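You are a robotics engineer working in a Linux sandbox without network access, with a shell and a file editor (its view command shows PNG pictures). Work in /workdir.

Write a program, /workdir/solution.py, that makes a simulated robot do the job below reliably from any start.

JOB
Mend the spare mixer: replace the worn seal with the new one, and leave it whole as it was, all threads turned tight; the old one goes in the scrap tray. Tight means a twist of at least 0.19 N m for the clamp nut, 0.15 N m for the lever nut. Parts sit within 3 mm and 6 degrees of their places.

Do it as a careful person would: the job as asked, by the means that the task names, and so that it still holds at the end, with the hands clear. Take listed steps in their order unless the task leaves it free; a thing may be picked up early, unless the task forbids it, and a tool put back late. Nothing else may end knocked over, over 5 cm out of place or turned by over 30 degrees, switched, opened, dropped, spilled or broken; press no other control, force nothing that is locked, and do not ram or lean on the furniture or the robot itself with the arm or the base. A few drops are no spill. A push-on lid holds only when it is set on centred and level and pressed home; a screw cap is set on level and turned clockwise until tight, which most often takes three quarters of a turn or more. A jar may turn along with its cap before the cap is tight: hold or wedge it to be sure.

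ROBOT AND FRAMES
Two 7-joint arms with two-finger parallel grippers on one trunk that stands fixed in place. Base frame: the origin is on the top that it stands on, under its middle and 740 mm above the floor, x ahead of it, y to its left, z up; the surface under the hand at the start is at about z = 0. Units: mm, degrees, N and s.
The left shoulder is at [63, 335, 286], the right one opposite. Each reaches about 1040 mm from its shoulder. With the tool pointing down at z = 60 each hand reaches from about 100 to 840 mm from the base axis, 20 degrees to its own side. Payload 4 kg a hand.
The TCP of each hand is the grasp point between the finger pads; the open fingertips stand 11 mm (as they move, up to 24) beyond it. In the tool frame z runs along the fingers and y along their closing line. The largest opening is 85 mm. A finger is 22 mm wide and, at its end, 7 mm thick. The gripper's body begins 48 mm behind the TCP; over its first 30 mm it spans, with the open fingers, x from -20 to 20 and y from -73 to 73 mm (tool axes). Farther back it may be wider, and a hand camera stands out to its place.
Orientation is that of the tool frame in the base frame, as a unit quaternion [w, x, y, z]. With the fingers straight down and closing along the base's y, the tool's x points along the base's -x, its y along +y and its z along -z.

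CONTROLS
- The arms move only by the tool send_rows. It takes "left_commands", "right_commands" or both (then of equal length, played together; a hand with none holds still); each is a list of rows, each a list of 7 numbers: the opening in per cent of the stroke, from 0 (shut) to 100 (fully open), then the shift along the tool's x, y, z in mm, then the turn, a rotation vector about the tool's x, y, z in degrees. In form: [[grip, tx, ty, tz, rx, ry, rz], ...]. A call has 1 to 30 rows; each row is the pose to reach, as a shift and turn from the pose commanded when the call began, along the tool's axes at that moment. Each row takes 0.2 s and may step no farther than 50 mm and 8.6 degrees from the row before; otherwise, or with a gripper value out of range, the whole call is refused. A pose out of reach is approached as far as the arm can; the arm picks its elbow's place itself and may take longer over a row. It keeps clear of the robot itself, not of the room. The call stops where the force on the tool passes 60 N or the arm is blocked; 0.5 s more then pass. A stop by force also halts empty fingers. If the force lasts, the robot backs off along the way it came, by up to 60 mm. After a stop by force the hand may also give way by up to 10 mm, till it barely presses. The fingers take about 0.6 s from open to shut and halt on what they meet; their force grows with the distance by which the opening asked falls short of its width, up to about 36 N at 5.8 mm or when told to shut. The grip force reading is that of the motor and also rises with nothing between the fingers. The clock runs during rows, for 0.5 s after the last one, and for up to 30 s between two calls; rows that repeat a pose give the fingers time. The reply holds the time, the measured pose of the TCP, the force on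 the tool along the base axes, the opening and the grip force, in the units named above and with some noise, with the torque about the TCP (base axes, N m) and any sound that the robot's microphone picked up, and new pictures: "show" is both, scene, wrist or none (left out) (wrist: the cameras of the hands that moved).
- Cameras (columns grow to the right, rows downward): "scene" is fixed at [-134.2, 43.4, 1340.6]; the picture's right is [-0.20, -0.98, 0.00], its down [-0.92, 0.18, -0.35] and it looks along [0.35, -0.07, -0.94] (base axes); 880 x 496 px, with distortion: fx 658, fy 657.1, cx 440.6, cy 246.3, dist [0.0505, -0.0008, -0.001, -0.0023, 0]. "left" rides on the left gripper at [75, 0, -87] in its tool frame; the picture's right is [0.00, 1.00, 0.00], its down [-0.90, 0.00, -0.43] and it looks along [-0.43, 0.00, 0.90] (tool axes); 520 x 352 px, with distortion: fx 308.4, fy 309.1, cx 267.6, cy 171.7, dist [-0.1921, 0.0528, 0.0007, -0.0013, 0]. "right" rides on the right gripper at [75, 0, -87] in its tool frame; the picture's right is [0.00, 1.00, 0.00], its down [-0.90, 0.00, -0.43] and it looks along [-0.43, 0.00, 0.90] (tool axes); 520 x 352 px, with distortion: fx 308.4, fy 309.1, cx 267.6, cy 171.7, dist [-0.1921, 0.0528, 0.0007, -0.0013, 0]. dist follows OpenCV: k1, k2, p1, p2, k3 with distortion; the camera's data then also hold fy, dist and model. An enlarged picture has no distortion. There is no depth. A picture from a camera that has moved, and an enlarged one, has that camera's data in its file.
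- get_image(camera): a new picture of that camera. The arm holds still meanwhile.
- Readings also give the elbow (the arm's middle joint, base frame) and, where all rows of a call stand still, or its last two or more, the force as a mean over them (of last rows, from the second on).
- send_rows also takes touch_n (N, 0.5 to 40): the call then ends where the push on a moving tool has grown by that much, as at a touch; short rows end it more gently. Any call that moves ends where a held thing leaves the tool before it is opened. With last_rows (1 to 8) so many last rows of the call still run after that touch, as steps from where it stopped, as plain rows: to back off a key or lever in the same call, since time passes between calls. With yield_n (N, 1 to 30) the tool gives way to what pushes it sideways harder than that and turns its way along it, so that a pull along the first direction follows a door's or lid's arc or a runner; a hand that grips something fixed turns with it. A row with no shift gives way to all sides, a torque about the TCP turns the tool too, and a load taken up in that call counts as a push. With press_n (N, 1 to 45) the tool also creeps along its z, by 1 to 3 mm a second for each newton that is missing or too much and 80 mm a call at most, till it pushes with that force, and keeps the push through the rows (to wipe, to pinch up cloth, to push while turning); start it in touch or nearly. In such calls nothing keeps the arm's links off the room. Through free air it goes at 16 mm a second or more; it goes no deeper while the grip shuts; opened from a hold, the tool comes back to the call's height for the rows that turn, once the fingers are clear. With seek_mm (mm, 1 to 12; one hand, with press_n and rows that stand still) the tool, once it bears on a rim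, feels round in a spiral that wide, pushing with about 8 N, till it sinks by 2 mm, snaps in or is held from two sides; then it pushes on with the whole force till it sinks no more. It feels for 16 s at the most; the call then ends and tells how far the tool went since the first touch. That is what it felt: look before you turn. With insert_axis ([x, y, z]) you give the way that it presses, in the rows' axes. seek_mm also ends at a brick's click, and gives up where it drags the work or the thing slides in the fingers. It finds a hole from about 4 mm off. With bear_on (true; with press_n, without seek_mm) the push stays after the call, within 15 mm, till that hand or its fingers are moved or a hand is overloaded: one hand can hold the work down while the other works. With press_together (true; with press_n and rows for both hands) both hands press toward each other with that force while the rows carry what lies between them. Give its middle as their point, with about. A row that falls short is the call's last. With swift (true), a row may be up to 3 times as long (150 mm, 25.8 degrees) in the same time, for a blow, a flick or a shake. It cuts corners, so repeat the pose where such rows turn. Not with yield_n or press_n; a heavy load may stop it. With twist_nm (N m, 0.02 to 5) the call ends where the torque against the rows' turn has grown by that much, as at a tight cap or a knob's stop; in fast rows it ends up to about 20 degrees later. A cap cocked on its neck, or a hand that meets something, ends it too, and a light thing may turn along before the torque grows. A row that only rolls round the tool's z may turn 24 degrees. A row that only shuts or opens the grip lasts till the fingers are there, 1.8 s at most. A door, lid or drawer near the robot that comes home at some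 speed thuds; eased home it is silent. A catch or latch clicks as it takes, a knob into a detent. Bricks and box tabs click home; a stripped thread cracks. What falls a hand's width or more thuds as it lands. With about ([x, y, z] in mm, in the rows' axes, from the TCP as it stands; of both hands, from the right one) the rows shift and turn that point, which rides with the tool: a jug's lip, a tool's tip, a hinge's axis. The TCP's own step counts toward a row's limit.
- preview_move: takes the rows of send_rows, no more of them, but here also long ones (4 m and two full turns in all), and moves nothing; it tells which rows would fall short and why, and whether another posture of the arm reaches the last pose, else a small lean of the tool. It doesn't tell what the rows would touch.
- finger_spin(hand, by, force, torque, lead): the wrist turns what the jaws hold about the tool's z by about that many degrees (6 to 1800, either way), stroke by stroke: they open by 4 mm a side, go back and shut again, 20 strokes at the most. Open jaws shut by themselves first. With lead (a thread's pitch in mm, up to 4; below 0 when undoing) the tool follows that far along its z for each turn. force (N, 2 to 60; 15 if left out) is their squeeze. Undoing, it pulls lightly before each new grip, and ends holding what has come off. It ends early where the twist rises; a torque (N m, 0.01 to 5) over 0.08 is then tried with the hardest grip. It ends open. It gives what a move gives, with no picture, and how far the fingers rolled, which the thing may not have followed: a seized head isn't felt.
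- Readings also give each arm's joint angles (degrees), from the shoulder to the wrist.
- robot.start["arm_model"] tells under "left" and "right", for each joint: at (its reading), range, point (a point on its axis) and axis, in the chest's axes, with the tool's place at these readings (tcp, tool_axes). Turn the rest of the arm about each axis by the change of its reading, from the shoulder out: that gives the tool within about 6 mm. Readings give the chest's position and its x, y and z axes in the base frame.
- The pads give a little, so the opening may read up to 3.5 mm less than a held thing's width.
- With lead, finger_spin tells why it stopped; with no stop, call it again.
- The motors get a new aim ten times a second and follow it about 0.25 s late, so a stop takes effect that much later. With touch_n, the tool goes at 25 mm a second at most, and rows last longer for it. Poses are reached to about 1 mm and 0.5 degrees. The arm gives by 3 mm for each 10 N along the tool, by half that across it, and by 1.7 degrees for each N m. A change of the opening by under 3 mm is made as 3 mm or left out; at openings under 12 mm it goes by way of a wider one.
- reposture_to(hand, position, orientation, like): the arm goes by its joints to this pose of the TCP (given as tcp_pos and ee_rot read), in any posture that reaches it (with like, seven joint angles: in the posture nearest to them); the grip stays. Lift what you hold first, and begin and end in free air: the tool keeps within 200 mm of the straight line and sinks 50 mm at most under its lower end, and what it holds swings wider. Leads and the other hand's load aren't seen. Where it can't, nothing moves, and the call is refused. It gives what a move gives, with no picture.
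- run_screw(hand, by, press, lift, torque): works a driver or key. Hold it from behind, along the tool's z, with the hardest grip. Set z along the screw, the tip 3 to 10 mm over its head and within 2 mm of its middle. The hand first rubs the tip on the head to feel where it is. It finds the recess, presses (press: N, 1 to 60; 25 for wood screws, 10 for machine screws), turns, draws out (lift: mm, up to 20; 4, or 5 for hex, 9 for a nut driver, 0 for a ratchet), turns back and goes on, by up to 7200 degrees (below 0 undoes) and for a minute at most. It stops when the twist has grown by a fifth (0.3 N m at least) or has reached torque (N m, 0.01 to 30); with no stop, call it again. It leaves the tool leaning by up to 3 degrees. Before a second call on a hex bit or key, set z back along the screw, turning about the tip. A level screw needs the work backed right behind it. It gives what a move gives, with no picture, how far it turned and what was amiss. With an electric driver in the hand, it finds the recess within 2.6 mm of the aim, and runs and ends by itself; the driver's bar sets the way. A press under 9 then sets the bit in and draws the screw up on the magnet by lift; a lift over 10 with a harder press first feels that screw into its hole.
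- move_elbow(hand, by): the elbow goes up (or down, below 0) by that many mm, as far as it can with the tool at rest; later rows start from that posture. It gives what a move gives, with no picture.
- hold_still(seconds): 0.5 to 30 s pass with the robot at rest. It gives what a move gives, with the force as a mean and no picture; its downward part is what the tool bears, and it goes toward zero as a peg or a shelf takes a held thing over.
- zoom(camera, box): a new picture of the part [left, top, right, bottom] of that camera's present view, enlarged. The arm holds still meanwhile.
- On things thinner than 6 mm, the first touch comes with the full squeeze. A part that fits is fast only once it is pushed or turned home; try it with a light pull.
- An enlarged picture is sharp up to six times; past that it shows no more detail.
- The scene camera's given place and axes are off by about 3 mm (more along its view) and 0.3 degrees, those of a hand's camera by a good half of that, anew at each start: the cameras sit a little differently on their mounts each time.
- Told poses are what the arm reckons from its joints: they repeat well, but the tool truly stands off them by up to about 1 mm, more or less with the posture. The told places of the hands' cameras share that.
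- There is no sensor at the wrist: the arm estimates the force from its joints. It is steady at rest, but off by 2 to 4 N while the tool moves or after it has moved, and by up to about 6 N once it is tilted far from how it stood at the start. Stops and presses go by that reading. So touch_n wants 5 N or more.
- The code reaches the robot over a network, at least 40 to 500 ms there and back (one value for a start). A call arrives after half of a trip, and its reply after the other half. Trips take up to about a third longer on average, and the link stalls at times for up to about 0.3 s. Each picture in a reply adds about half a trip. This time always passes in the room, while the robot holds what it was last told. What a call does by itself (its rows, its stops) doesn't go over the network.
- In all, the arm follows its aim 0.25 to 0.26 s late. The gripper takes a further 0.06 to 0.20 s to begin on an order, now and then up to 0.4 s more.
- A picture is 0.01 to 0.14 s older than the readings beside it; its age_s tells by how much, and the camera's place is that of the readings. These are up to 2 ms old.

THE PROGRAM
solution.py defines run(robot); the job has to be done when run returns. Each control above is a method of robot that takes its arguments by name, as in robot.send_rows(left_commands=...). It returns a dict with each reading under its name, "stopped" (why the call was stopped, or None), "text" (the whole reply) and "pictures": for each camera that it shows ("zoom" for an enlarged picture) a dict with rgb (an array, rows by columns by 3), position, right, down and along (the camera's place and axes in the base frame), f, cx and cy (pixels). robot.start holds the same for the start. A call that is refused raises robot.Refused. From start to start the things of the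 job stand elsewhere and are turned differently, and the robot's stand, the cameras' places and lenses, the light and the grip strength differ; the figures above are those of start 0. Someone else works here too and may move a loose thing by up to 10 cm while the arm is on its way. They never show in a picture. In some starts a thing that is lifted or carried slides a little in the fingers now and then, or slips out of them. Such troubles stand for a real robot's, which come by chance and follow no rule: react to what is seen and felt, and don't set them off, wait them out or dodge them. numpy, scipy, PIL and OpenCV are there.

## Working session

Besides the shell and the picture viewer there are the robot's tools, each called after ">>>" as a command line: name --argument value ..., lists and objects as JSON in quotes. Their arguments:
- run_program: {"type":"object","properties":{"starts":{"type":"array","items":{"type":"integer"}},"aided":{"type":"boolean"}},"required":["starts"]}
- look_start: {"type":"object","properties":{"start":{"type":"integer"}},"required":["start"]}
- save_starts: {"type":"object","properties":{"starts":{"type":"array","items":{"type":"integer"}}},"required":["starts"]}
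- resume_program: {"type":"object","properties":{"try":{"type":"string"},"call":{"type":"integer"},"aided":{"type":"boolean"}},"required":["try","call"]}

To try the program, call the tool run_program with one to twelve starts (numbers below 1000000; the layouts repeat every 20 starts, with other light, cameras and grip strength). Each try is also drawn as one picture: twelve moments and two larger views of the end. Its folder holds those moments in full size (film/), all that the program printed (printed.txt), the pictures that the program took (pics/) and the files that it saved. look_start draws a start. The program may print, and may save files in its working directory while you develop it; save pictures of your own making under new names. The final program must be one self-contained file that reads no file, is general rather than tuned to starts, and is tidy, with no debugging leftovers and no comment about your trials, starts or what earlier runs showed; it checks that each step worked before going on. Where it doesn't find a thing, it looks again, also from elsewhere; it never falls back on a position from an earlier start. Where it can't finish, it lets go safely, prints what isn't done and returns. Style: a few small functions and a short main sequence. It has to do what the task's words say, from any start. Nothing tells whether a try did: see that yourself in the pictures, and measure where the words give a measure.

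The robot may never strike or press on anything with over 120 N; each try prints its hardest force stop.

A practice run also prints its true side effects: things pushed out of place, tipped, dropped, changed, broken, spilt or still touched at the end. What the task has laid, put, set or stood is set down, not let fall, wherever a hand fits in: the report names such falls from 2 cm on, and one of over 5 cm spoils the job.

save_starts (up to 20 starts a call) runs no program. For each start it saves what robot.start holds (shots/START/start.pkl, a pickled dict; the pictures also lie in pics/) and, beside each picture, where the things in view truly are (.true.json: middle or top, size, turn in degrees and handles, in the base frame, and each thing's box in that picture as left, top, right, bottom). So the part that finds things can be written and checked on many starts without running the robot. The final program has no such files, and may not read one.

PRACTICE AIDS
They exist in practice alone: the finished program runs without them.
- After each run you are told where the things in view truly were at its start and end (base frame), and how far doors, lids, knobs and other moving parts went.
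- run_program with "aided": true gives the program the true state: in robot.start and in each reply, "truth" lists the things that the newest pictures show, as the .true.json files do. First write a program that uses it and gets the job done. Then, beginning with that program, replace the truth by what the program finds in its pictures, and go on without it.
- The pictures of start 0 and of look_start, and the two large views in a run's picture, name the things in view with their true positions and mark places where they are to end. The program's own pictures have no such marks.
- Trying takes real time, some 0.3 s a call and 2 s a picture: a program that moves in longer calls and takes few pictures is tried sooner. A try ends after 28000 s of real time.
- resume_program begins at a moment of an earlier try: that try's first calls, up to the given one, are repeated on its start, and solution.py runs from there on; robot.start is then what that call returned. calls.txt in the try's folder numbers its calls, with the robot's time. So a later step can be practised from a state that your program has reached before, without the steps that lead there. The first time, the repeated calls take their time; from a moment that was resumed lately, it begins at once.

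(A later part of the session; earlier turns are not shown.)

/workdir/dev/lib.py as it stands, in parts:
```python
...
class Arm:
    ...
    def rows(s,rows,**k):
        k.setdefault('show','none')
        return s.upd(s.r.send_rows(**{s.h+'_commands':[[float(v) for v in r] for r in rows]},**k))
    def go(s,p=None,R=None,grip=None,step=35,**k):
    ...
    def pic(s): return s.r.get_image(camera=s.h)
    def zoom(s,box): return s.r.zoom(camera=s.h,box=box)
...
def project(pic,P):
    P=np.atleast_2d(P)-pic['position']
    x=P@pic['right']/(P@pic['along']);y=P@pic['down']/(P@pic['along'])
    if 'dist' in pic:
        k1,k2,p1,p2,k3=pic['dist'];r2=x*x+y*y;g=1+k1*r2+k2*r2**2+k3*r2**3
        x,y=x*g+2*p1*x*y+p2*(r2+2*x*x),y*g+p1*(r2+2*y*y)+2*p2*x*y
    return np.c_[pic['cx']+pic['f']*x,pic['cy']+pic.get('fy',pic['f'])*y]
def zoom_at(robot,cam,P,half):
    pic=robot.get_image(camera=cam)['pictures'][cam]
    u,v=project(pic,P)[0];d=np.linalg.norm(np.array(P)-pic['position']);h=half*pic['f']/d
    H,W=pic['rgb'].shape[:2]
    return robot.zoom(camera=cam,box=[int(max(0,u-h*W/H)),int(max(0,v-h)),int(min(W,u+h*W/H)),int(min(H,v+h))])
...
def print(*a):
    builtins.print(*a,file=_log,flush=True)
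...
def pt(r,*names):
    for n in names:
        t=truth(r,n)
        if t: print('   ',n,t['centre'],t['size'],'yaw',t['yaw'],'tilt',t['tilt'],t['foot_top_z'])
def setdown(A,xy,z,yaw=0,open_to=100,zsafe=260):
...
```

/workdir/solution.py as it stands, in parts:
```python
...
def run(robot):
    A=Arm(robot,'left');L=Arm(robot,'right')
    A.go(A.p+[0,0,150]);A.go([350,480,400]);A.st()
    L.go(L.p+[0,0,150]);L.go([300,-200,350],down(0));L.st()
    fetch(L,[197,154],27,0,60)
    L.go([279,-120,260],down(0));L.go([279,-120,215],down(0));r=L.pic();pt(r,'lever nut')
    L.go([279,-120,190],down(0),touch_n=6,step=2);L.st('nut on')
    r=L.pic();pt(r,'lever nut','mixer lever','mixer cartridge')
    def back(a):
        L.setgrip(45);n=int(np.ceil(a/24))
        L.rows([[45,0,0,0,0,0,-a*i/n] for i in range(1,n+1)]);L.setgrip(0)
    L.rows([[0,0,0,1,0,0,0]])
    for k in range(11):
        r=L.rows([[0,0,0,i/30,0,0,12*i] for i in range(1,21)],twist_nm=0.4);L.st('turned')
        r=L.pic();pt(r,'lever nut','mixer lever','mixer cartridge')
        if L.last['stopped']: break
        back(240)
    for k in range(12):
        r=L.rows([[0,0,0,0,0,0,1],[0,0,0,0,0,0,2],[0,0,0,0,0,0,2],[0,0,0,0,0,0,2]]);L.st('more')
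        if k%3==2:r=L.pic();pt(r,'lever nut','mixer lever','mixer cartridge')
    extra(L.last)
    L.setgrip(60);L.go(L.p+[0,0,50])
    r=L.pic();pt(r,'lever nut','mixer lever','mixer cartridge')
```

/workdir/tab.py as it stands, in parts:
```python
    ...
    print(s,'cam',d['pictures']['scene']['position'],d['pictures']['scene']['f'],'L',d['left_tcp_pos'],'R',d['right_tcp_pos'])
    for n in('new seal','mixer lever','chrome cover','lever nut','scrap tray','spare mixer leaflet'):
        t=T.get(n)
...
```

```bash
cd /workdir
cat > dev/aided.py <<'E'
import numpy as np, cv2, pickle, os, builtins
from scipy.spatial.transform import Rotation as Ro
np.set_printoptions(precision=1,suppress=True,linewidth=200)
LOG=open('log.txt','a')
def log(*a): builtins.print(*a,file=LOG,flush=True)
DOWN=np.diag([-1.,1,-1])
def Rz(a): return Ro.from_euler('z',a,degrees=True).as_matrix()
def tip(w):
    s=-0.089+w/114.3
    return 10.6+57.15*(np.sqrt(1-s*s)-0.756)
def wrap(a,p=360): return (a+p/2)%p-p/2
def project(pic,P):
    P=np.atleast_2d(P)-pic['position']
    x=P@pic['right']/(P@pic['along']);y=P@pic['down']/(P@pic['along'])
    if 'dist' in pic:
        k1,k2,p1,p2,k3=pic['dist'];r2=x*x+y*y;g=1+k1*r2+k2*r2**2+k3*r2**3
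        x,y=x*g+2*p1*x*y+p2*(r2+2*x*x),y*g+p1*(r2+2*y*y)+2*p2*x*y
    return np.c_[pic['cx']+pic['f']*x,pic['cy']+pic.get('fy',pic['f'])*y]
TR={}
class Arm:
    def __init__(s,robot,hand):
        s.r=robot;s.h=hand;s.last=robot.start;s.grip=100;s.pos=s.p;s.rot=s.R;s.yaw=0
        s.cam=dict(robot.start['pictures'][hand]);s.p0=s.p;s.R0=s.R
    def g(s,k): return s.last[s.h+'_'+k]
    @property
    def p(s): return np.array(s.g('tcp_pos'),float)
    @property
    def R(s):
        q=s.g('ee_rot');return Ro.from_quat([*q[1:],q[0]]).as_matrix()
    def st(s,tag=''):
        log(f"[{s.r._n}] {tag} {s.h[0]} t={s.last['time_s']} p={s.p} err={s.p-s.pos} yaw={s.yaw:.1f} F={s.g('ft_force')} Mz={s.g('moment')[2]} open={s.g('opening')} gf={s.g('finger_force')} j={np.round(s.g('joint angles')).astype(int)} {s.last['stopped'] or ''}")
    def go(s,p=None,yaw=None,grip=None,step=35,turn=8,**k):
        if grip is not None: s.grip=grip
        p=s.pos if p is None else np.array(p,float); yaw=s.yaw if yaw is None else yaw
        p0,y0=s.pos,s.yaw
        n=int(max(1,np.ceil(np.linalg.norm(p-p0)/step),np.ceil(abs(yaw-y0)/turn)))
        way=[(p0+(p-p0)*i/n,y0+(yaw-y0)*i/n) for i in range(1,n+1)]
        for i in range(0,n,30):
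            w=way[i:i+30]
            rows=[]
            for q,y in w:
                rv=Ro.from_matrix(s.rot.T@Rz(y)@DOWN).as_rotvec(degrees=True)
                a=np.linalg.norm(rv)
                if abs(rv[2]+(y-s.yaw))>180: rv=rv*(a-360)/a
                if abs(yaw-y0)>8*n: rv[:2]=0
                rows.append([float(v) for v in (s.grip,*(s.rot.T@(q-s.pos)),*rv)])
            s.last=r=s.r.send_rows(**{s.h+'_commands':rows},show='none',**k)
            for l in r['text'].split('\n'):
                if not l.startswith(('left','right','chest','time_s','stopped in','stops so')) and l not in SEEN: SEEN.add(l);log('   >>',s.r._n,l)
            d=np.linalg.norm(w[-1][0]-s.pos)
            s.pos=w[-1][0];s.rot=s.rot@Ro.from_rotvec(rows[-1][4:],degrees=True).as_matrix()
            g=1 if r['stopped'] else (0.2 if d<60 else 0.6)
            s.pos=s.pos+g*(s.p-s.pos);s.rot=s.rot@Ro.from_rotvec((1 if r['stopped'] else .2)*Ro.from_matrix(s.rot.T@s.R).as_rotvec()).as_matrix()
            y=np.degrees(np.arctan2(-s.rot[1,0],-s.rot[0,0]))
            if r['stopped']:
                import re
                m=re.search(r'row (\d+)',r['stopped']);ref=w[min(len(w),int(m.group(1)))-1][1] if m else w[-1][1]
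            else: ref=w[-1][1]
            s.yaw=ref+wrap(y-ref)
            if r['stopped']: return r['stopped']
    def at(s,z,**k): return s.go([*s.pos[:2],z],**k)
    def fingers(s,g):
        s.grip=g;s.last=s.r.send_rows(**{s.h+'_commands':[[g,0,0,0,0,0,0]]},show='none')
    def shot(s,tag,P=None,half=40):
        if P is None: r=s.r.get_image(camera=s.h);pic=r['pictures'][s.h]
        else:
            c=dict(s.cam);M=s.R@s.R0.T
            c['position']=s.p+M@(c['position']-s.p0)
            for k in('right','down','along'): c[k]=M@c[k]
            u,v=project(c,P)[0];h=half*c['f']/((np.array(P)-c['position'])@c['along']);H,W=c['rgb'].shape[:2]
            v=np.clip(v,h,H-h)
            r=s.r.zoom(camera=s.h,box=[int(max(0,u-h*W/H)),int(max(0,v-h)),int(min(W,u+h*W/H)),int(min(H,v+h))]);pic=r['pictures']['zoom']
        return keep(s.r,tag,r,pic,s)
SEEN=set()
def keep(robot,tag,r,pic,A=None):
    T={t['name']:t for t in r.get('truth') or [] if 'centre' in t}
    for n,t in T.items():
        if n in TR and np.linalg.norm(np.subtract(t['centre'],TR[n]['centre']))>4 and n!=HELD[0] and not(n=='thrust ring' and HELD[0]=='mixer cartridge'): log('   MOVED',robot._n,tag,n,TR[n]['centre'],TR[n]['yaw'],'->',t['centre'],t['yaw'],t['tilt'])
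    TR.update(T)
    os.makedirs('rec',exist_ok=True)
    pickle.dump(dict(tag=tag,pic=pic,truth=dict(TR),seen=list(T),hand=A and A.h,p=A and A.p,R=A and A.R,open=A and A.g('opening')),open(f'rec/{robot._n:03d}_{tag.replace(" ","_")}.pkl','wb'))
    return T
HELD=[None]
# width, height, fingertips over foot, seat
PART={'lever nut':(25,15,1.5,167),'mixer lever':(42,20,3,147),'chrome cover':(55,70,40,76),'clamp nut':(44,64,36,78.5),
      'mixer cartridge':(35,83,17,93),'worn seal':(35,7,1,86),'new seal':(35,7,1,86)}
def hh(n): return PART[n][2]+tip(PART[n][0])
def op(n,more=22): return min(100,(PART[n][0]+more)/.85)
def centre(n):
    t=TR[n];c=np.array(t['centre'],float)
    if n=='mixer lever': c[:2]-=33.5*np.array([np.sin(np.radians(t['yaw'])),-np.cos(np.radians(t['yaw']))])
    return c
def inhand(A,n,tag):
    T=A.shot(f'hand {n} {tag}',A.p+[0,0,PART[n][1]*.6-hh(n)],max(25,PART[n][1]*.6))
    t=T.get(n)
    log('   inhand',n,tag,t and (A.R.T@(centre(n)-A.p),'yaw',round(wrap(t['yaw']+90-A.yaw)),'tilt',t['tilt']),'open',A.g('opening'))
def unscrew(A,m,n,turns,pitch,y0):
    z=PART[n][3]+hh(n)
    A.go([*m,z+30],y0,op(n,14));A.at(z,step=10)
    k=int(np.ceil(turns*1.5))
    for i in range(k):
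        A.fingers(0);z+=pitch*240/360
        if A.go([*m,z],y0+240,turn=23): A.st('odd')
        if i<k-1: A.fingers(op(n,14));A.go([*m,z],y0,turn=23)
    A.st('unscrewed')
def screw(A,m,n,pitch,y0,tw):
    z=A.pos[2]-1
    for i in range(12):
        z-=pitch*240/360
        if A.go([*m,z],y0,turn=15,twist_nm=tw): A.st('twist');break
        A.fingers(op(n,14));A.go([*m,z],y0+240,turn=23);A.fingers(0)
    for i in range(2 if n=='clamp nut' else 4):
        A.go(yaw=A.yaw-(1 if n=='clamp nut' else 4),turn=1);A.st('more')
    A.fingers(op(n,14))
def park(A,m,n,xy,z0=0):
    HELD[0]=n
    inhand(A,n,'0')
    if A.at(182+hh(n) if 'seal' not in n and 'cart' not in n else 110+hh(n),step=8): A.st('odd')
    inhand(A,n,'1')
    A.go([*xy,A.pos[2]],0);A.at(z0+hh(n)+12);inhand(A,n,'2')
    A.at(z0+hh(n)-6,touch_n=7,step=5);A.st('down '+n)
    A.fingers(op(n,14));A.at(z0+PART[n][1]+50);A.fingers(100);A.shot('parked '+n);HELD[0]=None
def fetch(A,m,n,yaw=None):
    c=centre(n);A.at(240);A.go([*c[:2],240],0 if yaw is None else yaw,100);A.shot('far '+n)
    c=centre(n);f=TR[n]['foot_top_z'][0]
    A.go([*c[:2],f+PART[n][1]+45]);A.shot('near '+n,[*c[:2],f+PART[n][1]*.8],45)
    c=centre(n);y=TR[n]['yaw']+90
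    y={'lever nut':0,'chrome cover':0,'clamp nut':wrap(y,60),'new seal':A.yaw}.get(n,wrap(y))
    A.go([*c[:2],A.pos[2]],y,op(n));A.at(f+hh(n),step=10);A.fingers(0);A.st('got '+n);HELD[0]=n
    inhand(A,n,'3')
    A.at(182+hh(n) if 'seal' not in n and 'cart' not in n else 110+hh(n),step=20)
    inhand(A,n,'4')
def fit(A,m,n,yaw):
    A.go([*m,A.pos[2]],yaw);inhand(A,n,'5')
    for k in range(3):
        A.at(PART[n][3]+hh(n)-4,touch_n=7,step=5);A.st('fit '+n)
        if A.p[2]<PART[n][3]+hh(n)+8: break
    inhand(A,n,'6')
def run(robot):
    keep(robot,'scene0',robot.start,robot.start['pictures']['scene'])
    A=Arm(robot,'left');B=Arm(robot,'right')
    B.go([250,-520,420]);B.st('rest');A.go([380,450,420]);A.st('rest')
    r=robot.get_image(camera='scene');keep(robot,'scene',r,r['pictures']['scene'])
    A.go([250,0,420],0);A.shot('survey')
    m=centre('lever nut')[:2]
    A.go([*m,300]);A.shot('over')
    A.go([*m,225])
    for y in (0,80,160,240):
        A.go([*m,225],y,turn=23);A.shot(f'cal {y}',[*m,170],40)
    A.go([*m,225],0,turn=23)
    y0=m[1]+370
    spots={'lever nut':(520,y0+100),'mixer lever':(520,y0),'chrome cover':(440,y0+100),'clamp nut':(350,y0),'mixer cartridge':(350,y0+100)}
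    for n in ('lever nut','mixer lever','chrome cover','clamp nut','mixer cartridge','worn seal'):
        top=176 if n!='worn seal' else 100
        A.at(240);A.go([*m,240],0,100);A.at(top+40);A.shot('mixer '+n,[*m,PART[n][3]+PART[n][1]*.8],45 if top>100 else 30)
        if n=='lever nut': unscrew(A,m,n,6.5,1,0)
        elif n=='clamp nut': unscrew(A,m,n,3.3,1.5,0)
        else:
            A.go([*m,A.pos[2]],wrap(TR[n]['yaw']+90) if n in('mixer lever','mixer cartridge') else 0,op(n));A.at(PART[n][3]+hh(n),step=10);A.fingers(0);A.st('got '+n)
        if n=='worn seal': park(A,m,n,TR['scrap tray']['centre'][:2],4)
        else: park(A,m,n,spots[n])
    A.at(240);A.go([*m,240],0,100);A.at(140);A.shot('mixer pins',[*m,90],30)
    for n in ('new seal','mixer cartridge','clamp nut','chrome cover','mixer lever','lever nut'):
        if n=='new seal':
            c=centre(n);fetch(A,m,n,0 if c[0]>200 else 180);y=A.yaw-wrap(TR[n]['yaw']+90,180)
        else:
            fetch(A,m,n);y=240 if 'nut' in n else 0
        fit(A,m,n,y)
        if n=='lever nut': screw(A,m,n,1,0,.4)
        elif n=='clamp nut': screw(A,m,n,1.5,0,.5)
        else: A.fingers(op(n,14))
        top=176 if n!='new seal' else 100
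        A.at(top+40);A.go([*m,top+40],0,100,turn=23);A.shot('fitted '+n,[*m,PART[n][3]+PART[n][1]*.8],45 if top>100 else 30);HELD[0]=None
        t=TR[n];log('   FITTED',n,centre(n)-[*m,0],t['yaw'],t['tilt'],t['foot_top_z'])
    A.at(300);A.shot('end')
E
cp dev/aided.py solution.py
```

```text
(no output)
```

>>> run_program --starts '[5,17]' --aided true

```text
start 5: the program ran to its end; ended at 696 s after 375 calls; force stops 1, the hardest at 60 N; side effects: mixer cover on the floor; picture: runs/015_start5/film.png
truly, at the start (base frame, mm): new seal middle [329.0, 37.0, 22.0], turned -53.0 degrees; mixer lever middle [346.0, -120.0, 162.0], turned -90.0 degrees; chrome cover middle [379.0, -120.0, 111.0], turned -90.0 degrees; lever nut middle [379.0, -120.0, 174.0], turned -90.0 degrees; scrap tray top [466.0, 68.0, 4.0], turned -120.0 degrees; yellow plum jar middle [389.0, -380.0, 35.0], turned -90.0 degrees; glass lid middle [409.0, -290.0, 7.0], turned -90.0 degrees; seal stand middle [329.0, 37.0, 9.0], turned 127.0 degrees; cherry jar middle [299.0, -385.0, 35.0], turned -90.0 degrees; glass lid middle [319.0, -295.0, 7.0], turned -90.0 degrees; scrap tray middle [466.0, 68.0, 13.0], turned -120.0 degrees; glass lid middle [479.0, -380.0, 7.0], turned -90.0 degrees; yellow plum jar middle [384.0, -470.0, 35.0], turned -90.0 degrees; spare mixer leaflet middle [653.0, -137.0, 133.0], turned -90.0 degrees; cherry jar middle [294.0, -475.0, 35.0], turned -90.0 degrees; glass lid middle [474.0, -475.0, 7.0], turned -90.0 degrees
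truly, at the end (base frame, mm): new seal middle [379.0, -120.0, 90.0], turned -90.0 degrees; mixer cartridge middle [348.0, 369.0, 17.0], turned 145.0 degrees; thrust ring middle [348.0, 369.0, 17.0], turned 145.0 degrees; mixer lever middle [521.0, -129.0, 32.0], turned -10.0 degrees; clamp nut middle [379.0, -120.0, 110.0], turned 30.0 degrees; chrome cover middle [-183.0, -776.0, -712.0], turned 14.0 degrees; lever nut middle [513.0, 326.0, 8.0], turned -80.0 degrees; worn seal middle [466.0, 69.0, 8.0], turned -90.0 degrees; scrap tray top [466.0, 68.0, 4.0], turned -120.0 degrees; seal stand middle [329.0, 38.0, 9.0], turned 127.0 degrees; glass lid middle [409.0, -290.0, 7.0], turned -90.0 degrees; glass lid middle [319.0, -295.0, 7.0], turned -90.0 degrees; spare mixer leaflet middle [654.0, -136.0, 133.0], turned -90.0 degrees; scrap tray middle [466.0, 68.0, 13.0], turned -120.0 degrees; yellow plum jar middle [389.0, -380.0, 35.0], turned -90.0 degrees; cherry jar middle [299.0, -385.0, 35.0], turned -90.0 degrees

start 17: the program ran to its end; ended at 735 s after 408 calls; force stops 1, the hardest at 60 N; side effects: none; picture: runs/015_start17/film.png
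truly, at the start (base frame, mm): new seal middle [117.0, 22.0, 22.0], turned -115.0 degrees; mixer lever middle [246.0, -20.0, 162.0], turned -90.0 degrees; chrome cover middle [279.0, -20.0, 111.0], turned -90.0 degrees; lever nut middle [279.0, -20.0, 174.0], turned -90.0 degrees; scrap tray top [349.0, 108.0, 4.0], turned -122.0 degrees; spare mixer leaflet middle [546.0, -20.0, 133.0], turned -90.0 degrees; glass lid middle [309.0, -190.0, 7.0], turned -90.0 degrees; yellow plum jar middle [289.0, -280.0, 35.0], turned -90.0 degrees; glass lid middle [219.0, -195.0, 7.0], turned -90.0 degrees; glass lid middle [379.0, -280.0, 7.0], turned -90.0 degrees; scrap tray middle [349.0, 108.0, 13.0], turned -122.0 degrees; cherry jar middle [199.0, -285.0, 35.0], turned -90.0 degrees
truly, at the end (base frame, mm): mixer cartridge middle [279.0, -20.0, 141.0], turned 165.0 degrees; thrust ring middle [280.0, -20.0, 140.0], turned 71.0 degrees; mixer lever middle [198.0, 108.0, 15.0], turned -2.0 degrees; clamp nut middle [280.0, -20.0, 116.0], turned 40.0 degrees; chrome cover middle [427.0, -52.0, 28.0], turned -175.0 degrees; lever nut middle [357.0, 197.0, 13.0], turned -148.0 degrees; scrap tray top [352.0, 107.0, 4.0], turned -120.0 degrees; scrap tray middle [352.0, 107.0, 13.0], turned -120.0 degrees; glass lid middle [309.0, -190.0, 7.0], turned -90.0 degrees; seal stand middle [117.0, 21.0, 9.0], turned 65.0 degrees; spare mixer leaflet middle [546.0, -20.0, 133.0], turned -90.0 degrees; glass lid middle [219.0, -195.0, 7.0], turned -90.0 degrees; yellow plum jar middle [289.0, -280.0, 35.0], turned -90.0 degrees; cherry jar middle [199.0, -285.0, 35.0], turned -90.0 degrees; glass lid middle [379.0, -280.0, 7.0], turned -90.0 degrees; preserving rack middle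 [289.0, -540.0, 15.0], turned -90.0 degrees
```

```bash
cd /workdir; ls runs | tail -2; d=$(ls -d runs/* | tail -1); cat $d/log.txt | sed 's/stopped in row/S/; s/(left hand)//' | cut -c1-190 | head -120
```

```text
015_start17
015_start5
[2] rest r t=3.1 p=[ 251.1 -519.3  419.8] err=[ 0.4  0.3 -0.1] yaw=0.0 F=[-0.5, -1.4, 0.0] Mz=0.15 open=85.1 gf=0.0 j=[ 76 -46  47  93  36 117 159] 
[3] rest l t=8.8 p=[380.1 449.  420.3] err=[ 0.  -0.4  0.1] yaw=0.0 F=[-0.8, -1.5, 0.7] Mz=-0.03 open=85.1 gf=0.1 j=[ -77   33 -104   80   33  106  161] 
   MOVED 4 scene cherry jar [294.0, -475.0, 35.0] -90.0 -> [299.0, -385.0, 35.0] -90.0 0
   MOVED 4 scene yellow plum jar [384.0, -470.0, 35.0] -90.0 -> [389.0, -380.0, 35.0] -90.0 0
   MOVED 8 over glass lid [474.0, -475.0, 7.0] -90.0 -> [479.0, -380.0, 7.0] -90.0 0
   MOVED 8 over yellow plum jar [389.0, -380.0, 35.0] -90.0 -> [384.0, -470.0, 35.0] -90.0 0
   MOVED 8 over cherry jar [299.0, -385.0, 35.0] -90.0 -> [294.0, -475.0, 35.0] -90.0 0
   MOVED 11 cal 0 glass lid [479.0, -380.0, 7.0] -90.0 -> [474.0, -475.0, 7.0] -90.0 0
[62] unscrewed l t=141.5 p=[ 378.5 -120.   198.9] err=[-0.4  0.  -0.3] yaw=240.1 F=[0.4, 0.4, -0.4] Mz=0.03 open=25.1 gf=27.6 j=[-94 -61 -94  71 -61  96 -74] 
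   inhand lever nut 0 (array([-0.3, -0.4, 17.9]), 'yaw', 1, 'tilt', 1) open 25.1
   MOVED 65 hand lever nut 1 glass lid [474.0, -475.0, 7.0] -90.0 -> [479.0, -380.0, 7.0] -90.0 0
   inhand lever nut 1 (array([-0.4, -0. , 17.1]), 'yaw', 1, 'tilt', 1) open 25.1
   MOVED 69 hand lever nut 2 cherry jar [294.0, -475.0, 35.0] -90.0 -> [299.0, -385.0, 35.0] -90.0 0
   MOVED 69 hand lever nut 2 yellow plum jar [384.0, -470.0, 35.0] -90.0 -> [389.0, -380.0, 35.0] -90.0 0
   inhand lever nut 2 (array([ 1.4, -0.2, 18.1]), 'yaw', 8, 'tilt', 1) open 25.1
[70] down lever nut l t=154.9 p=[513.7 325.   47.4] err=[-1.4 -7.  22.3] yaw=5.4 F=[-1.6, -1.0, 0.2] Mz=0.06 open=25.1 gf=27.6 j=[-175  -40 -170  104   -7   37  176] 
   MOVED 78 mixer mixer lever yellow plum jar [389.0, -380.0, 35.0] -90.0 -> [384.0, -470.0, 35.0] -90.0 0
   MOVED 78 mixer mixer lever cherry jar [299.0, -385.0, 35.0] -90.0 -> [294.0, -475.0, 35.0] -90.0 0
[81] got mixer lever l t=170.5 p=[ 388.  -122.5  173.2] err=[ 5.9 -1.   0.9] yaw=3.8 F=[0.2, 2.0, -1.2] Mz=0.02 open=42.9 gf=27.5 j=[-112  -43 -149   72  -22   71  138] 
   inhand mixer lever 0 (array([ 8.5,  1. , 12.2]), 'yaw', -1, 'tilt', 3) open 42.9
   MOVED 84 hand mixer lever 1 glass lid [479.0, -380.0, 7.0] -90.0 -> [474.0, -475.0, 7.0] -90.0 0
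   inhand mixer lever 1 (array([ 9.2,  1. , 12.2]), 'yaw', -1, 'tilt', 3) open 42.9
   MOVED 87 hand mixer lever 2 cherry jar [294.0, -475.0, 35.0] -90.0 -> [299.0, -385.0, 35.0] -90.0 0
   MOVED 87 hand mixer lever 2 yellow plum jar [384.0, -470.0, 35.0] -90.0 -> [389.0, -380.0, 35.0] -90.0 0
   inhand mixer lever 2 (array([ 9.3,  0.1, 11.8]), 'yaw', -1, 'tilt', 3) open 42.9
[88] down mixer lever l t=179.4 p=[517.  250.3  25.5] err=[0. 0. 0.] yaw=1.3 F=[-0.3, 0.1, -1.6] Mz=-0.02 open=42.9 gf=27.4 j=[-169  -43 -175  102   -5   35  176] S 4 : the force on the tool
   MOVED 96 mixer chrome cover glass lid [474.0, -475.0, 7.0] -90.0 -> [479.0, -380.0, 7.0] -90.0 0
[99] got chrome cover l t=195.4 p=[ 379.3 -120.5  138.1] err=[ 0.1 -0.6  1. ] yaw=0.0 F=[-0.2, 0.1, 3.0] Mz=-0.02 open=54.5 gf=28.5 j=[-112  -44 -151   78  -22   64  144] 
   MOVED 100 hand chrome cover 0 yellow plum jar [389.0, -380.0, 35.0] -90.0 -> [384.0, -470.0, 35.0] -90.0 0
   inhand chrome cover 0 (array([ 0.3,  0.7, 27.1]), 'yaw', 0, 'tilt', 0) open 54.5
   >> 101 heard: pop
   MOVED 102 hand chrome cover 1 cherry jar [299.0, -385.0, 35.0] -90.0 -> [294.0, -475.0, 35.0] -90.0 0
   inhand chrome cover 1 (array([-0. ,  0.8, 27.6]), 'yaw', 0, 'tilt', 0) open 54.5
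   MOVED 105 hand chrome cover 2 mixer lever [475.0, 251.0, 15.0] -91.0 -> [473.0, 250.0, 11.0] -91.0 19
   MOVED 105 hand chrome cover 2 cherry jar [294.0, -475.0, 35.0] -90.0 -> [299.0, -385.0, 35.0] -90.0 0
   MOVED 105 hand chrome cover 2 yellow plum jar [384.0, -470.0, 35.0] -90.0 -> [389.0, -380.0, 35.0] -90.0 0
   inhand chrome cover 2 (array([ 0.4,  0.1, 27.1]), 'yaw', 0, 'tilt', 2) open 54.5
[106] down chrome cover l t=205.2 p=[428.2 271.3  73.2] err=[0. 0. 0.] yaw=0.6 F=[0.2, -1.0, -0.3] Mz=-0.07 open=54.5 gf=27.4 j=[-170  -30 -175  119   -2   32  176] S 2 : the force on the to
   MOVED 110 parked chrome cover mixer lever [473.0, 250.0, 11.0] -91.0 -> [477.0, 249.0, 11.0] -91.0 19
[134] unscrewed l t=272.8 p=[ 379.2 -119.9  141.1] err=[ 0.2  0.1 -0.3] yaw=240.1 F=[1.5, -1.4, -0.1] Mz=-0.02 open=43.2 gf=27.6 j=[-93 -68 -92  77 -68  93 -70] 
   inhand clamp nut 0 (array([-0.9, -1.2, 27.1]), 'yaw', -119, 'tilt', 0) open 43.2
   inhand clamp nut 1 (array([-1.2, -0.7, 26.9]), 'yaw', -120, 'tilt', 0) open 43.2
   inhand clamp nut 2 (array([ 0.1,  0. , 33.3]), 'yaw', -120, 'tilt', 1) open 43.2
[142] down clamp nut l t=286.8 p=[350.1 249.8  65.4] err=[0. 0. 0.] yaw=0.1 F=[-0.5, -1.0, -2.8] Mz=0.02 open=43.2 gf=27.8 j=[-165  -26 -174  132   -6   23  176] S 3 : the force on the tool 
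   MOVED 150 mixer mixer cartridge glass lid [479.0, -380.0, 7.0] -90.0 -> [319.0, -295.0, 7.0] -90.0 0
[153] got mixer cartridge l t=301.9 p=[ 378.4 -120.2  134.1] err=[-0.2 -0.1  0.7] yaw=0.0 F=[-0.2, -0.2, 1.9] Mz=0.01 open=34.6 gf=27.8 j=[-113  -44 -152   78  -21   64  143] 
   inhand mixer cartridge 0 (array([ 0.4,  1.2, -0.9]), 'yaw', 0, 'tilt', 0) open 34.6
   inhand mixer cartridge 1 (array([ 0.1,  1.4, -0.3]), 'yaw', 0, 'tilt', 0) open 34.6
   inhand mixer cartridge 2 (array([ 0.3,  0.6, -7. ]), 'yaw', -1, 'tilt', 1) open 35.3
[160] down mixer cartridge l t=309.1 p=[359.7 279.3  98.2] err=[0. 0. 0.] yaw=0.3 F=[-0.7, -1.0, 0.4] Mz=-0.03 open=35.3 gf=28.4 j=[-171  -20 -176  130   -2   29  176] S 2 : the force on the
[171] got worn seal l t=324.1 p=[ 378.9 -120.   110.9] err=[0.1 0.  0.6] yaw=-0.0 F=[-1.0, -0.5, 0.8] Mz=0.04 open=34.3 gf=27.1 j=[-112  -46 -152   79  -23   61  145] 
   inhand worn seal 0 (array([-0.1,  0.9, 20.9]), 'yaw', 0, 'tilt', 1) open 34.3
   inhand worn seal 1 (array([ 0.4,  0.9, 20.7]), 'yaw', 0, 'tilt', 1) open 34.3
   MOVED 177 hand worn seal 2 cherry jar [299.0, -385.0, 35.0] -90.0 -> [294.0, -475.0, 35.0] -90.0 0
   MOVED 177 hand worn seal 2 yellow plum jar [389.0, -380.0, 35.0] -90.0 -> [384.0, -470.0, 35.0] -90.0 0
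   inhand worn seal 2 (array([ 1.3,  1. , 19.7]), 'yaw', 0, 'tilt', 1) open 34.3
[178] down worn seal l t=330.1 p=[465.9  68.2  28.1] err=[0. 0. 0.] yaw=-0.1 F=[-0.6, -0.2, 0.5] Mz=0.04 open=34.3 gf=28.1 j=[-134  -46 -154   98  -28   42  174] S 4 : the force on the tool 
   MOVED 182 parked worn seal cherry jar [294.0, -475.0, 35.0] -90.0 -> [299.0, -385.0, 35.0] -90.0 0
   MOVED 182 parked worn seal yellow plum jar [384.0, -470.0, 35.0] -90.0 -> [389.0, -380.0, 35.0] -90.0 0
   MOVED 186 mixer pins glass lid [319.0, -295.0, 7.0] -90.0 -> [479.0, -380.0, 7.0] -90.0 0
   MOVED 186 mixer pins yellow plum jar [389.0, -380.0, 35.0] -90.0 -> [384.0, -470.0, 35.0] -90.0 0
   MOVED 186 mixer pins cherry jar [299.0, -385.0, 35.0] -90.0 -> [294.0, -475.0, 35.0] -90.0 0
   MOVED 189 far new seal glass lid [479.0, -380.0, 7.0] -90.0 -> [409.0, -290.0, 7.0] -90.0 0
[194] got new seal l t=348.5 p=[328.9  36.7  42.5] err=[-0.1 -0.2  0.3] yaw=0.1 F=[-0.5, 0.2, 0.1] Mz=0.0 open=33.7 gf=27.3 j=[-118  -38 -154  115  -29   34  163] 
   inhand new seal 3 (array([-0.1,  0.3, 20.5]), 'yaw', 37, 'tilt', 3) open 33.7
   inhand new seal 4 (array([-0.3,  0.8, 20.6]), 'yaw', 37, 'tilt', 2) open 33.7
   MOVED 199 hand new seal 5 glass lid [409.0, -290.0, 7.0] -90.0 -> [319.0, -295.0, 7.0] -90.0 0
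   MOVED 199 hand new seal 5 yellow plum jar [384.0, -470.0, 35.0] -90.0 -> [389.0, -380.0, 35.0] -90.0 0
   MOVED 199 hand new seal 5 cherry jar [294.0, -475.0, 35.0] -90.0 -> [299.0, -385.0, 35.0] -90.0 0
   inhand new seal 5 (array([ 0.6,  0.1, 20.6]), 'yaw', 37, 'tilt', 2) open 33.7
[200] fit new seal l t=354.1 p=[ 379.4 -120.3  110.9] err=[0. 0. 0.] yaw=-36.8 F=[-0.4, -0.3, 1.1] Mz=0.02 open=33.7 gf=27.3 j=[-118  -44 -161   79  -15   59  176] S 6 : the force on the too
   inhand new seal 6 (array([ 0.5,  0. , 20.9]), 'yaw', 37, 'tilt', 2) open 33.7
   FITTED new seal [ 0.  0. 90.] -90.0 0 [86.0, 93.0]
[213] got mixer cartridge l t=374.8 p=[397.6 315.6  66.2] err=[-0.2 -5.3 13.5] yaw=58.2 F=[1.4, 1.3, 12.0] Mz=0.09 open=43.2 gf=4.2 j=[-160  -30 -151  126  -29   30  152] 
   MOVED 214 hand mixer cartridge 3 mixer lever [477.0, 249.0, 11.0] -91.0 -> [480.0, 249.0, 14.0] -91.0 4
   MOVED 214 hand mixer cartridge 3 chrome cover [422.0, 272.0, 40.0] -95.0 -> [408.0, 282.0, 44.0] -93.0 37
   inhand mixer cartridge 3 (array([-13.9,  10. ,  49.3]), 'yaw', 0, 'tilt', 90) open 43.2
   inhand mixer cartridge 4 (array([-16.7,  10. ,  94. ]), 'yaw', 0, 'tilt', 90) open 28.4
   inhand mixer cartridge 5 (array([-21.2, 444.3, 103.9]), 'yaw', 58, 'tilt', 90) open 24.8
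[219] fit mixer cartridge l t=380.8 p=[ 378.3 -110.9  115.1] err=[0. 0. 0.] yaw=0.0 F=[-0.6, 3.7, 5.6] Mz=-0.03 open=19.1 gf=19.7 j=[-113  -45 -152   80  -22   62  144] S 3 : the held thing 
   inhand mixer cartridge 6 (array([-18.3, 443.1, 106. ]), 'yaw', 58, 'tilt', 90) open 19.1
   FITTED mixer cartridge [ 17. 454.  17.] -32.0 90 [-7.0, 42.0]
[232] got clamp nut l t=396.0 p=[350.  249.5  57.8] err=[ 0.1 -0.4 -0.1] yaw=-0.1 F=[-0.3, -1.6, 0.7] Mz=0.07 open=43.2 gf=27.3 j=[-165  -27 -175  133   -7   21  176] 
   inhand clamp nut 3 (array([ 0.1,  0.6, 25.8]), 'yaw', -120, 'tilt', 0) open 43.2
   inhand clamp nut 4 (array([-0. ,  0.8, 26.1]), 'yaw', -120, 'tilt', 0) open 43.2
   inhand clamp nut 5 (array([-0.8, -0.8, 26.2]), 'yaw', -120, 'tilt', 0) open 43.2
[239] fit clamp nut l t=411.7 p=[ 379.9 -120.2  140.9] err=[0. 0. 0.] yaw=240.1 F=[0.7, -0.1, -1.3] Mz=0.0 open=43.2 gf=27.5 j=[ -98  -54 -119   76  -47   76  -80] S 22 : the force on the to
   inhand clamp nut 6 (array([-0.3, -0.9, 26.9]), 'yaw', -120, 'tilt', 0) open 43.2
[257] twist l t=462.9 p=[ 378.7 -119.1  135.7] err=[0. 0. 0.] yaw=119.0 F=[0.2, 1.0, 0.9] Mz=0.6 open=43.6 gf=27.4 j=[ -97  -56 -115   77  -50   78   43] S 10 : the torque grew by the amount
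[258] more l t=463.6 p=[ 378.7 -119.2  135.7] err=[ 0.  -0.1  0. ] yaw=118.1 F=[-0.5, 1.8, 0.8] Mz=1.1 open=43.6 gf=27.4 j=[ -97  -56 -115   77  -50   78   43] 
[259] more l t=464.4 p=[ 378.7 -119.4  135.7] err=[ 0.  -0.2  0. ] yaw=117.4 F=[-0.6, 1.4, 1.2] Mz=1.24 open=43.6 gf=28.3 j=[ -97  -56 -115   77  -50   78   44] 
   FITTED clamp nut [  0.   0. 110.] 30.0 0 [78.0, 142.0]
[271] got chrome cover l t=481.0 p=[407.7 276.6  53.9] err=[ 1.2 -3.4  0.9] yaw=0.1 F=[-0.4, 0.0, 2.6] Mz=-0.13 open=52.5 gf=28.5 j=[-170  -31 -174  124   -2   25  176] 
   MOVED 272 hand chrome cover 3 mixer cartridge [396.0, 334.0, 17.0] -32.0 -> [348.0, 369.0, 17.0] 145.0 90
   MOVED 272 hand chrome cover 3 thrust ring [396.0, 335.0, 17.0] -31.0 -> [348.0, 369.0, 17.0] 145.0 90
   MOVED 272 hand chrome cover 3 mixer lever [481.0, 249.0, 15.0] -91.0 -> [483.0, 254.0, 15.0] -110.0 0
   inhand chrome cover 3 (array([21.9, -0.3, 25.8]), 'yaw', 1, 'tilt', 90) open 52.5
   inhand chrome cover 4 (array([22. ,  0.3, 26.3]), 'yaw', 1, 'tilt', 90) open 52.5
   MOVED 276 hand chrome cover 5 glass lid [319.0, -295.0, 7.0] -90.0 -> [479.0, -380.0, 7.0] -90.0 0
   inhand chrome cover 5 (array([21. ,  0.6, 26.5]), 'yaw', 0, 'tilt', 90) open 52.5
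[277] fit chrome cover l t=489.7 p=[ 378.3 -121.5  195.8] err=[0. 0. 0.] yaw=-0.1 F=[-0.2, -0.7, 1.4] Mz=-0.03 open=52.5 gf=27.8 j=[-113  -41 -152   72  -18   73  141] S 11 : the force on th
[278] fit chrome cover l t=490.8 p=[ 379.2 -122.   195.5] err=[0. 0. 0.] yaw=-0.1 F=[0.4, -1.1, 2.1] Mz=-0.04 open=52.5 gf=27.5 j=[-113  -40 -152   72  -19   72  142] S 3 : the force on the 
[279] fit chrome cover l t=491.9 p=[ 379.  -121.8  195.6] err=[0. 0. 0.] yaw=0.0 F=[0.6, -1.0, 1.5] Mz=-0.05 open=52.5 gf=27.9 j=[-113  -40 -151   72  -19   72  142] S 3 : the force on the t
   inhand chrome cover 6 (array([21. ,  0.9, 26.6]), 'yaw', 0, 'tilt', 89) open 52.5
   MOVED 284 fitted chrome cover glass lid [479.0, -380.0, 7.0] -90.0 -> [319.0, -295.0, 7.0] -90.0 0
   FITTED chrome cover [-535.  -54. -531.] 56.0 80 [-575.0, -487.0]
   >> 285 heard: thud, thud, thud
   MOVED 287 far mixer lever chrome cover [-156.0, -174.0, -531.0] 56.0 -> [-148.0, -768.0, -712.0] 14.0 90
   MOVED 289 near mixer lever chrome cover [-148.0, -768.0, -712.0] 14.0 -> [-183.0, -776.0, -712.0] 14.0 90
[292] got mixer lever l t=506.2 p=[514.6 242.4  26.1] err=[ 0.1 -0.1  0.7] yaw=-12.8 F=[0.0, -0.3, 0.9] Mz=0.03 open=43.6 gf=27.9 j=[-168  -43 -174  103   -5   35  177] 
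   inhand mixer lever 3 (array([ 0.1,  0. , 11.1]), 'yaw', -7, 'tilt', 0) open 43.6
   inhand mixer lever 4 (array([-0.4, -0.2, 10.7]), 'yaw', -10, 'tilt', 0) open 43.6
   MOVED 297 hand mixer lever 5 glass lid [319.0, -295.0, 7.0] -90.0 -> [474.0, -475.0, 7.0] -90.0 0
   MOVED 297 hand mixer lever 5 yellow plum jar [389.0, -380.0, 35.0] -90.0 -> [384.0, -470.0, 35.0] -90.0 0
   inhand mixer lever 5 (array([-0.7,  0.9, 10.9]), 'yaw', -12, 'tilt', 0) open 43.6
[298] fit mixer lever l t=515.2 p=[ 444.5 -138.9  167.8] err=[21.  -6.1 -0.4] yaw=3.6 F=[0.1, -0.6, 0.0] Mz=-0.04 open=43.6 gf=27.7 j=[-119  -50 -150   60  -23   76  135] 
   inhand mixer lever 6 (array([-0.7,  0.9, 10.8]), 'yaw', -14, 'tilt', 0) open 43.6
   MOVED 303 fitted mixer lever glass lid [474.0, -475.0, 7.0] -90.0 -> [479.0, -380.0, 7.0] -90.0 0
   FITTED mixer lever [147.8  24.   32. ] -10.0 90 [-5.0, 69.0]
   MOVED 306 far lever nut yellow plum jar [384.0, -470.0, 35.0] -90.0 -> [389.0, -380.0, 35.0] -90.0 0
```

```bash
cd /workdir
for d in runs/015_start5 runs/015_start17; do ls -l --time-style=full-iso $d/rec | awk 'NR==2{print $7} END{print $7}'; done; sed -n '18,27p' runs/015_start5/calls.txt | tr '\n' ';'; echo; grep -vE 'glass|jar' runs/015_start17/log.txt | sed 's/stopped in row/S/; s/(left hand)//; s/array//; s/ F=.*open=/ o=/; s/gf=[0-9.]*//;s/t=[0-9.]*//' | grep -E 'inhand|MOVED|>>|down|odd' | cut -c1-130 | head -48
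```

```text
10:43:27.800632397
10:56:29.707532873
10:43:27.804497890
11:05:17.478905210
18 29.8 s send_rows;19 30.6 s send_rows;20 31.4 s send_rows;21 31.4 s zoom;22 32.8 s send_rows;23 34.1 s send_rows;24 35.3 s send_rows;25 39.8 s send_rows;26 41.0 s send_rows;27 45.5 s send_rows;
   inhand lever nut 0 (([-1. ,  0.3, 17.5]), 'yaw', 0, 'tilt', 1) open 25.2
   inhand lever nut 1 (([-1.2,  0.3, 17.1]), 'yaw', 0, 'tilt', 1) open 25.2
   inhand lever nut 2 (([-0.1, -0.5, 17.5]), 'yaw', 0, 'tilt', 1) open 25.2
[69] down lever nut l  p=[519.9 451.3  25.7] err=[0. 0. 0.] yaw=0.2 o=25.2  j=[-37  50 -36  99  41  44 160] S 4 : the force on the
   inhand mixer lever 0 (([-0.1, -0.4, 11.5]), 'yaw', 0, 'tilt', 3) open 42.5
   inhand mixer lever 1 (([-0.8, -0.2, 11.7]), 'yaw', 0, 'tilt', 3) open 42.5
   inhand mixer lever 2 (([-1.3, -0.8, 11.9]), 'yaw', 0, 'tilt', 3) open 42.5
[87] down mixer lever l  p=[520.5 349.7  25.9] err=[0. 0. 0.] yaw=-0.1 o=42.5  j=[-28  51 -40 102  45  45 144] S 4 : the force on 
   inhand chrome cover 0 (([-0.4, -0.6, 25.1]), 'yaw', 0, 'tilt', 0) open 54.4
   >> 100 heard: pop
   inhand chrome cover 1 (([ 0.1, -0.5, 25.2]), 'yaw', 0, 'tilt', 0) open 54.4
   inhand chrome cover 2 (([-1.3, -0.7, 25.3]), 'yaw', 0, 'tilt', 0) open 54.4
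[105] down chrome cover l  p=[439.1 450.5  60.1] err=[0. 0. 0.] yaw=-0.1 o=54.4  j=[-51  46 -51 114  50  46 151] S 4 : the force o
   inhand clamp nut 0 (([-1.3,  0.2, 27.1]), 'yaw', -120, 'tilt', 0) open 43.3
   inhand clamp nut 1 (([-2. ,  0.3, 26.5]), 'yaw', -120, 'tilt', 0) open 43.3
   inhand clamp nut 2 (([-0.2, -0.6, 27.5]), 'yaw', -120, 'tilt', 0) open 43.3
[141] down clamp nut l  p=[349.9 349.7  59.8] err=[0. 0. 0.] yaw=0.0 o=43.3  j=[137 -34 133 136  53  30 133] S 4 : the force on th
   inhand mixer cartridge 0 (([ 14. , -54.1,  90.5]), 'yaw', 1, 'tilt', 0) open 0.0
   inhand mixer cartridge 1 (([ 14.2, -53.6,  87.2]), 'yaw', 1, 'tilt', 0) open 0.0
   inhand mixer cartridge 2 None open 0.0
[159] down mixer cartridge l  p=[363.4 461.1  42.5] err=[2.  1.3 6.7] yaw=-0.6 o=0.0  j=[107 -83  84 129  80  90 125] 
   inhand worn seal 0 (([ 3.1, -0.9, 37.5]), 'yaw', 2, 'tilt', 1) open 34.8
   MOVED 173 hand worn seal 1 thrust ring [281.0, -21.0, 133.0] -85.0 -> [281.0, -20.0, 137.0] -85.0 0
   inhand worn seal 1 (([ 3.1, -2. , 40.6]), 'yaw', 2, 'tilt', 0) open 34.8
   MOVED 176 hand worn seal 2 mixer cartridge [280.0, -20.0, 138.0] -86.0 -> [347.0, 107.0, 46.0] -86.0 3
   MOVED 176 hand worn seal 2 thrust ring [281.0, -20.0, 137.0] -85.0 -> [347.0, 107.0, 46.0] -85.0 0
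   inhand worn seal 2 None open 34.8
[177] down worn seal l  p=[347.8 107.2  39. ] err=[0. 0. 0.] yaw=-0.1 o=34.8  j=[ 46  34  12 122 -15  25 158] S 2 : the force on t
   inhand new seal 3 (([-0.1,  0.8, 20.2]), 'yaw', 155, 'tilt', 4) open 33.7
   inhand new seal 4 (([-0.4,  0.3, 19.4]), 'yaw', 155, 'tilt', 4) open 33.7
   inhand new seal 5 (([-0.5,  0.3, 19.8]), 'yaw', 155, 'tilt', 4) open 33.7
   inhand new seal 6 (([-0.6,  0.6, 19.1]), 'yaw', 155, 'tilt', 4) open 33.7
   inhand mixer cartridge 3 (([ 0.2,  0. , -2.2]), 'yaw', 0, 'tilt', 0) open 34.8
   inhand mixer cartridge 4 (([-0.9, -0.4, -1.6]), 'yaw', 0, 'tilt', 0) open 34.8
   inhand mixer cartridge 5 (([ 0.1, -0.2, -2.3]), 'yaw', 0, 'tilt', 0) open 34.8
   inhand mixer cartridge 6 (([ 0.3, -0. , -1.6]), 'yaw', 0, 'tilt', 0) open 34.8
   inhand clamp nut 3 (([ 0.5, -1.3, 26.2]), 'yaw', -120, 'tilt', 0) open 43.3
   inhand clamp nut 4 (([ 0.7, -1.1, 26.3]), 'yaw', -120, 'tilt', 0) open 43.3
   inhand clamp nut 5 (([-0.3,  0.2, 25.9]), 'yaw', -120, 'tilt', 0) open 43.3
   inhand clamp nut 6 (([-0.4,  0. , 25.9]), 'yaw', -120, 'tilt', 1) open 43.3
   inhand chrome cover 3 (([ 0.1, -1.3, 25.2]), 'yaw', 0, 'tilt', 0) open 54.4
   inhand chrome cover 4 (([-0.2, -1. , 26.1]), 'yaw', 0, 'tilt', 0) open 54.4
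   MOVED 306 hand chrome cover 5 mixer cartridge [279.0, -19.0, 141.0] -22.0 -> [272.0, -36.0, 144.0] -21.0 20
   MOVED 306 hand chrome cover 5 thrust ring [280.0, -20.0, 140.0] 49.0 -> [273.0, -35.0, 143.0] 49.0 19
   MOVED 306 hand chrome cover 5 clamp nut [279.0, -21.0, 116.0] -17.0 -> [275.0, -30.0, 119.0] -16.0 19
   inhand chrome cover 5 (([ 0.6, -0.3, 24.8]), 'yaw', 0, 'tilt', 0) open 54.4
   inhand chrome cover 6 (([ 0. , -0.3, 25. ]), 'yaw', 0, 'tilt', 0) open 54.4
   MOVED 314 fitted chrome cover thrust ring [273.0, -35.0, 143.0] 49.0 -> [271.0, -39.0, 142.0] 51.0 20
```

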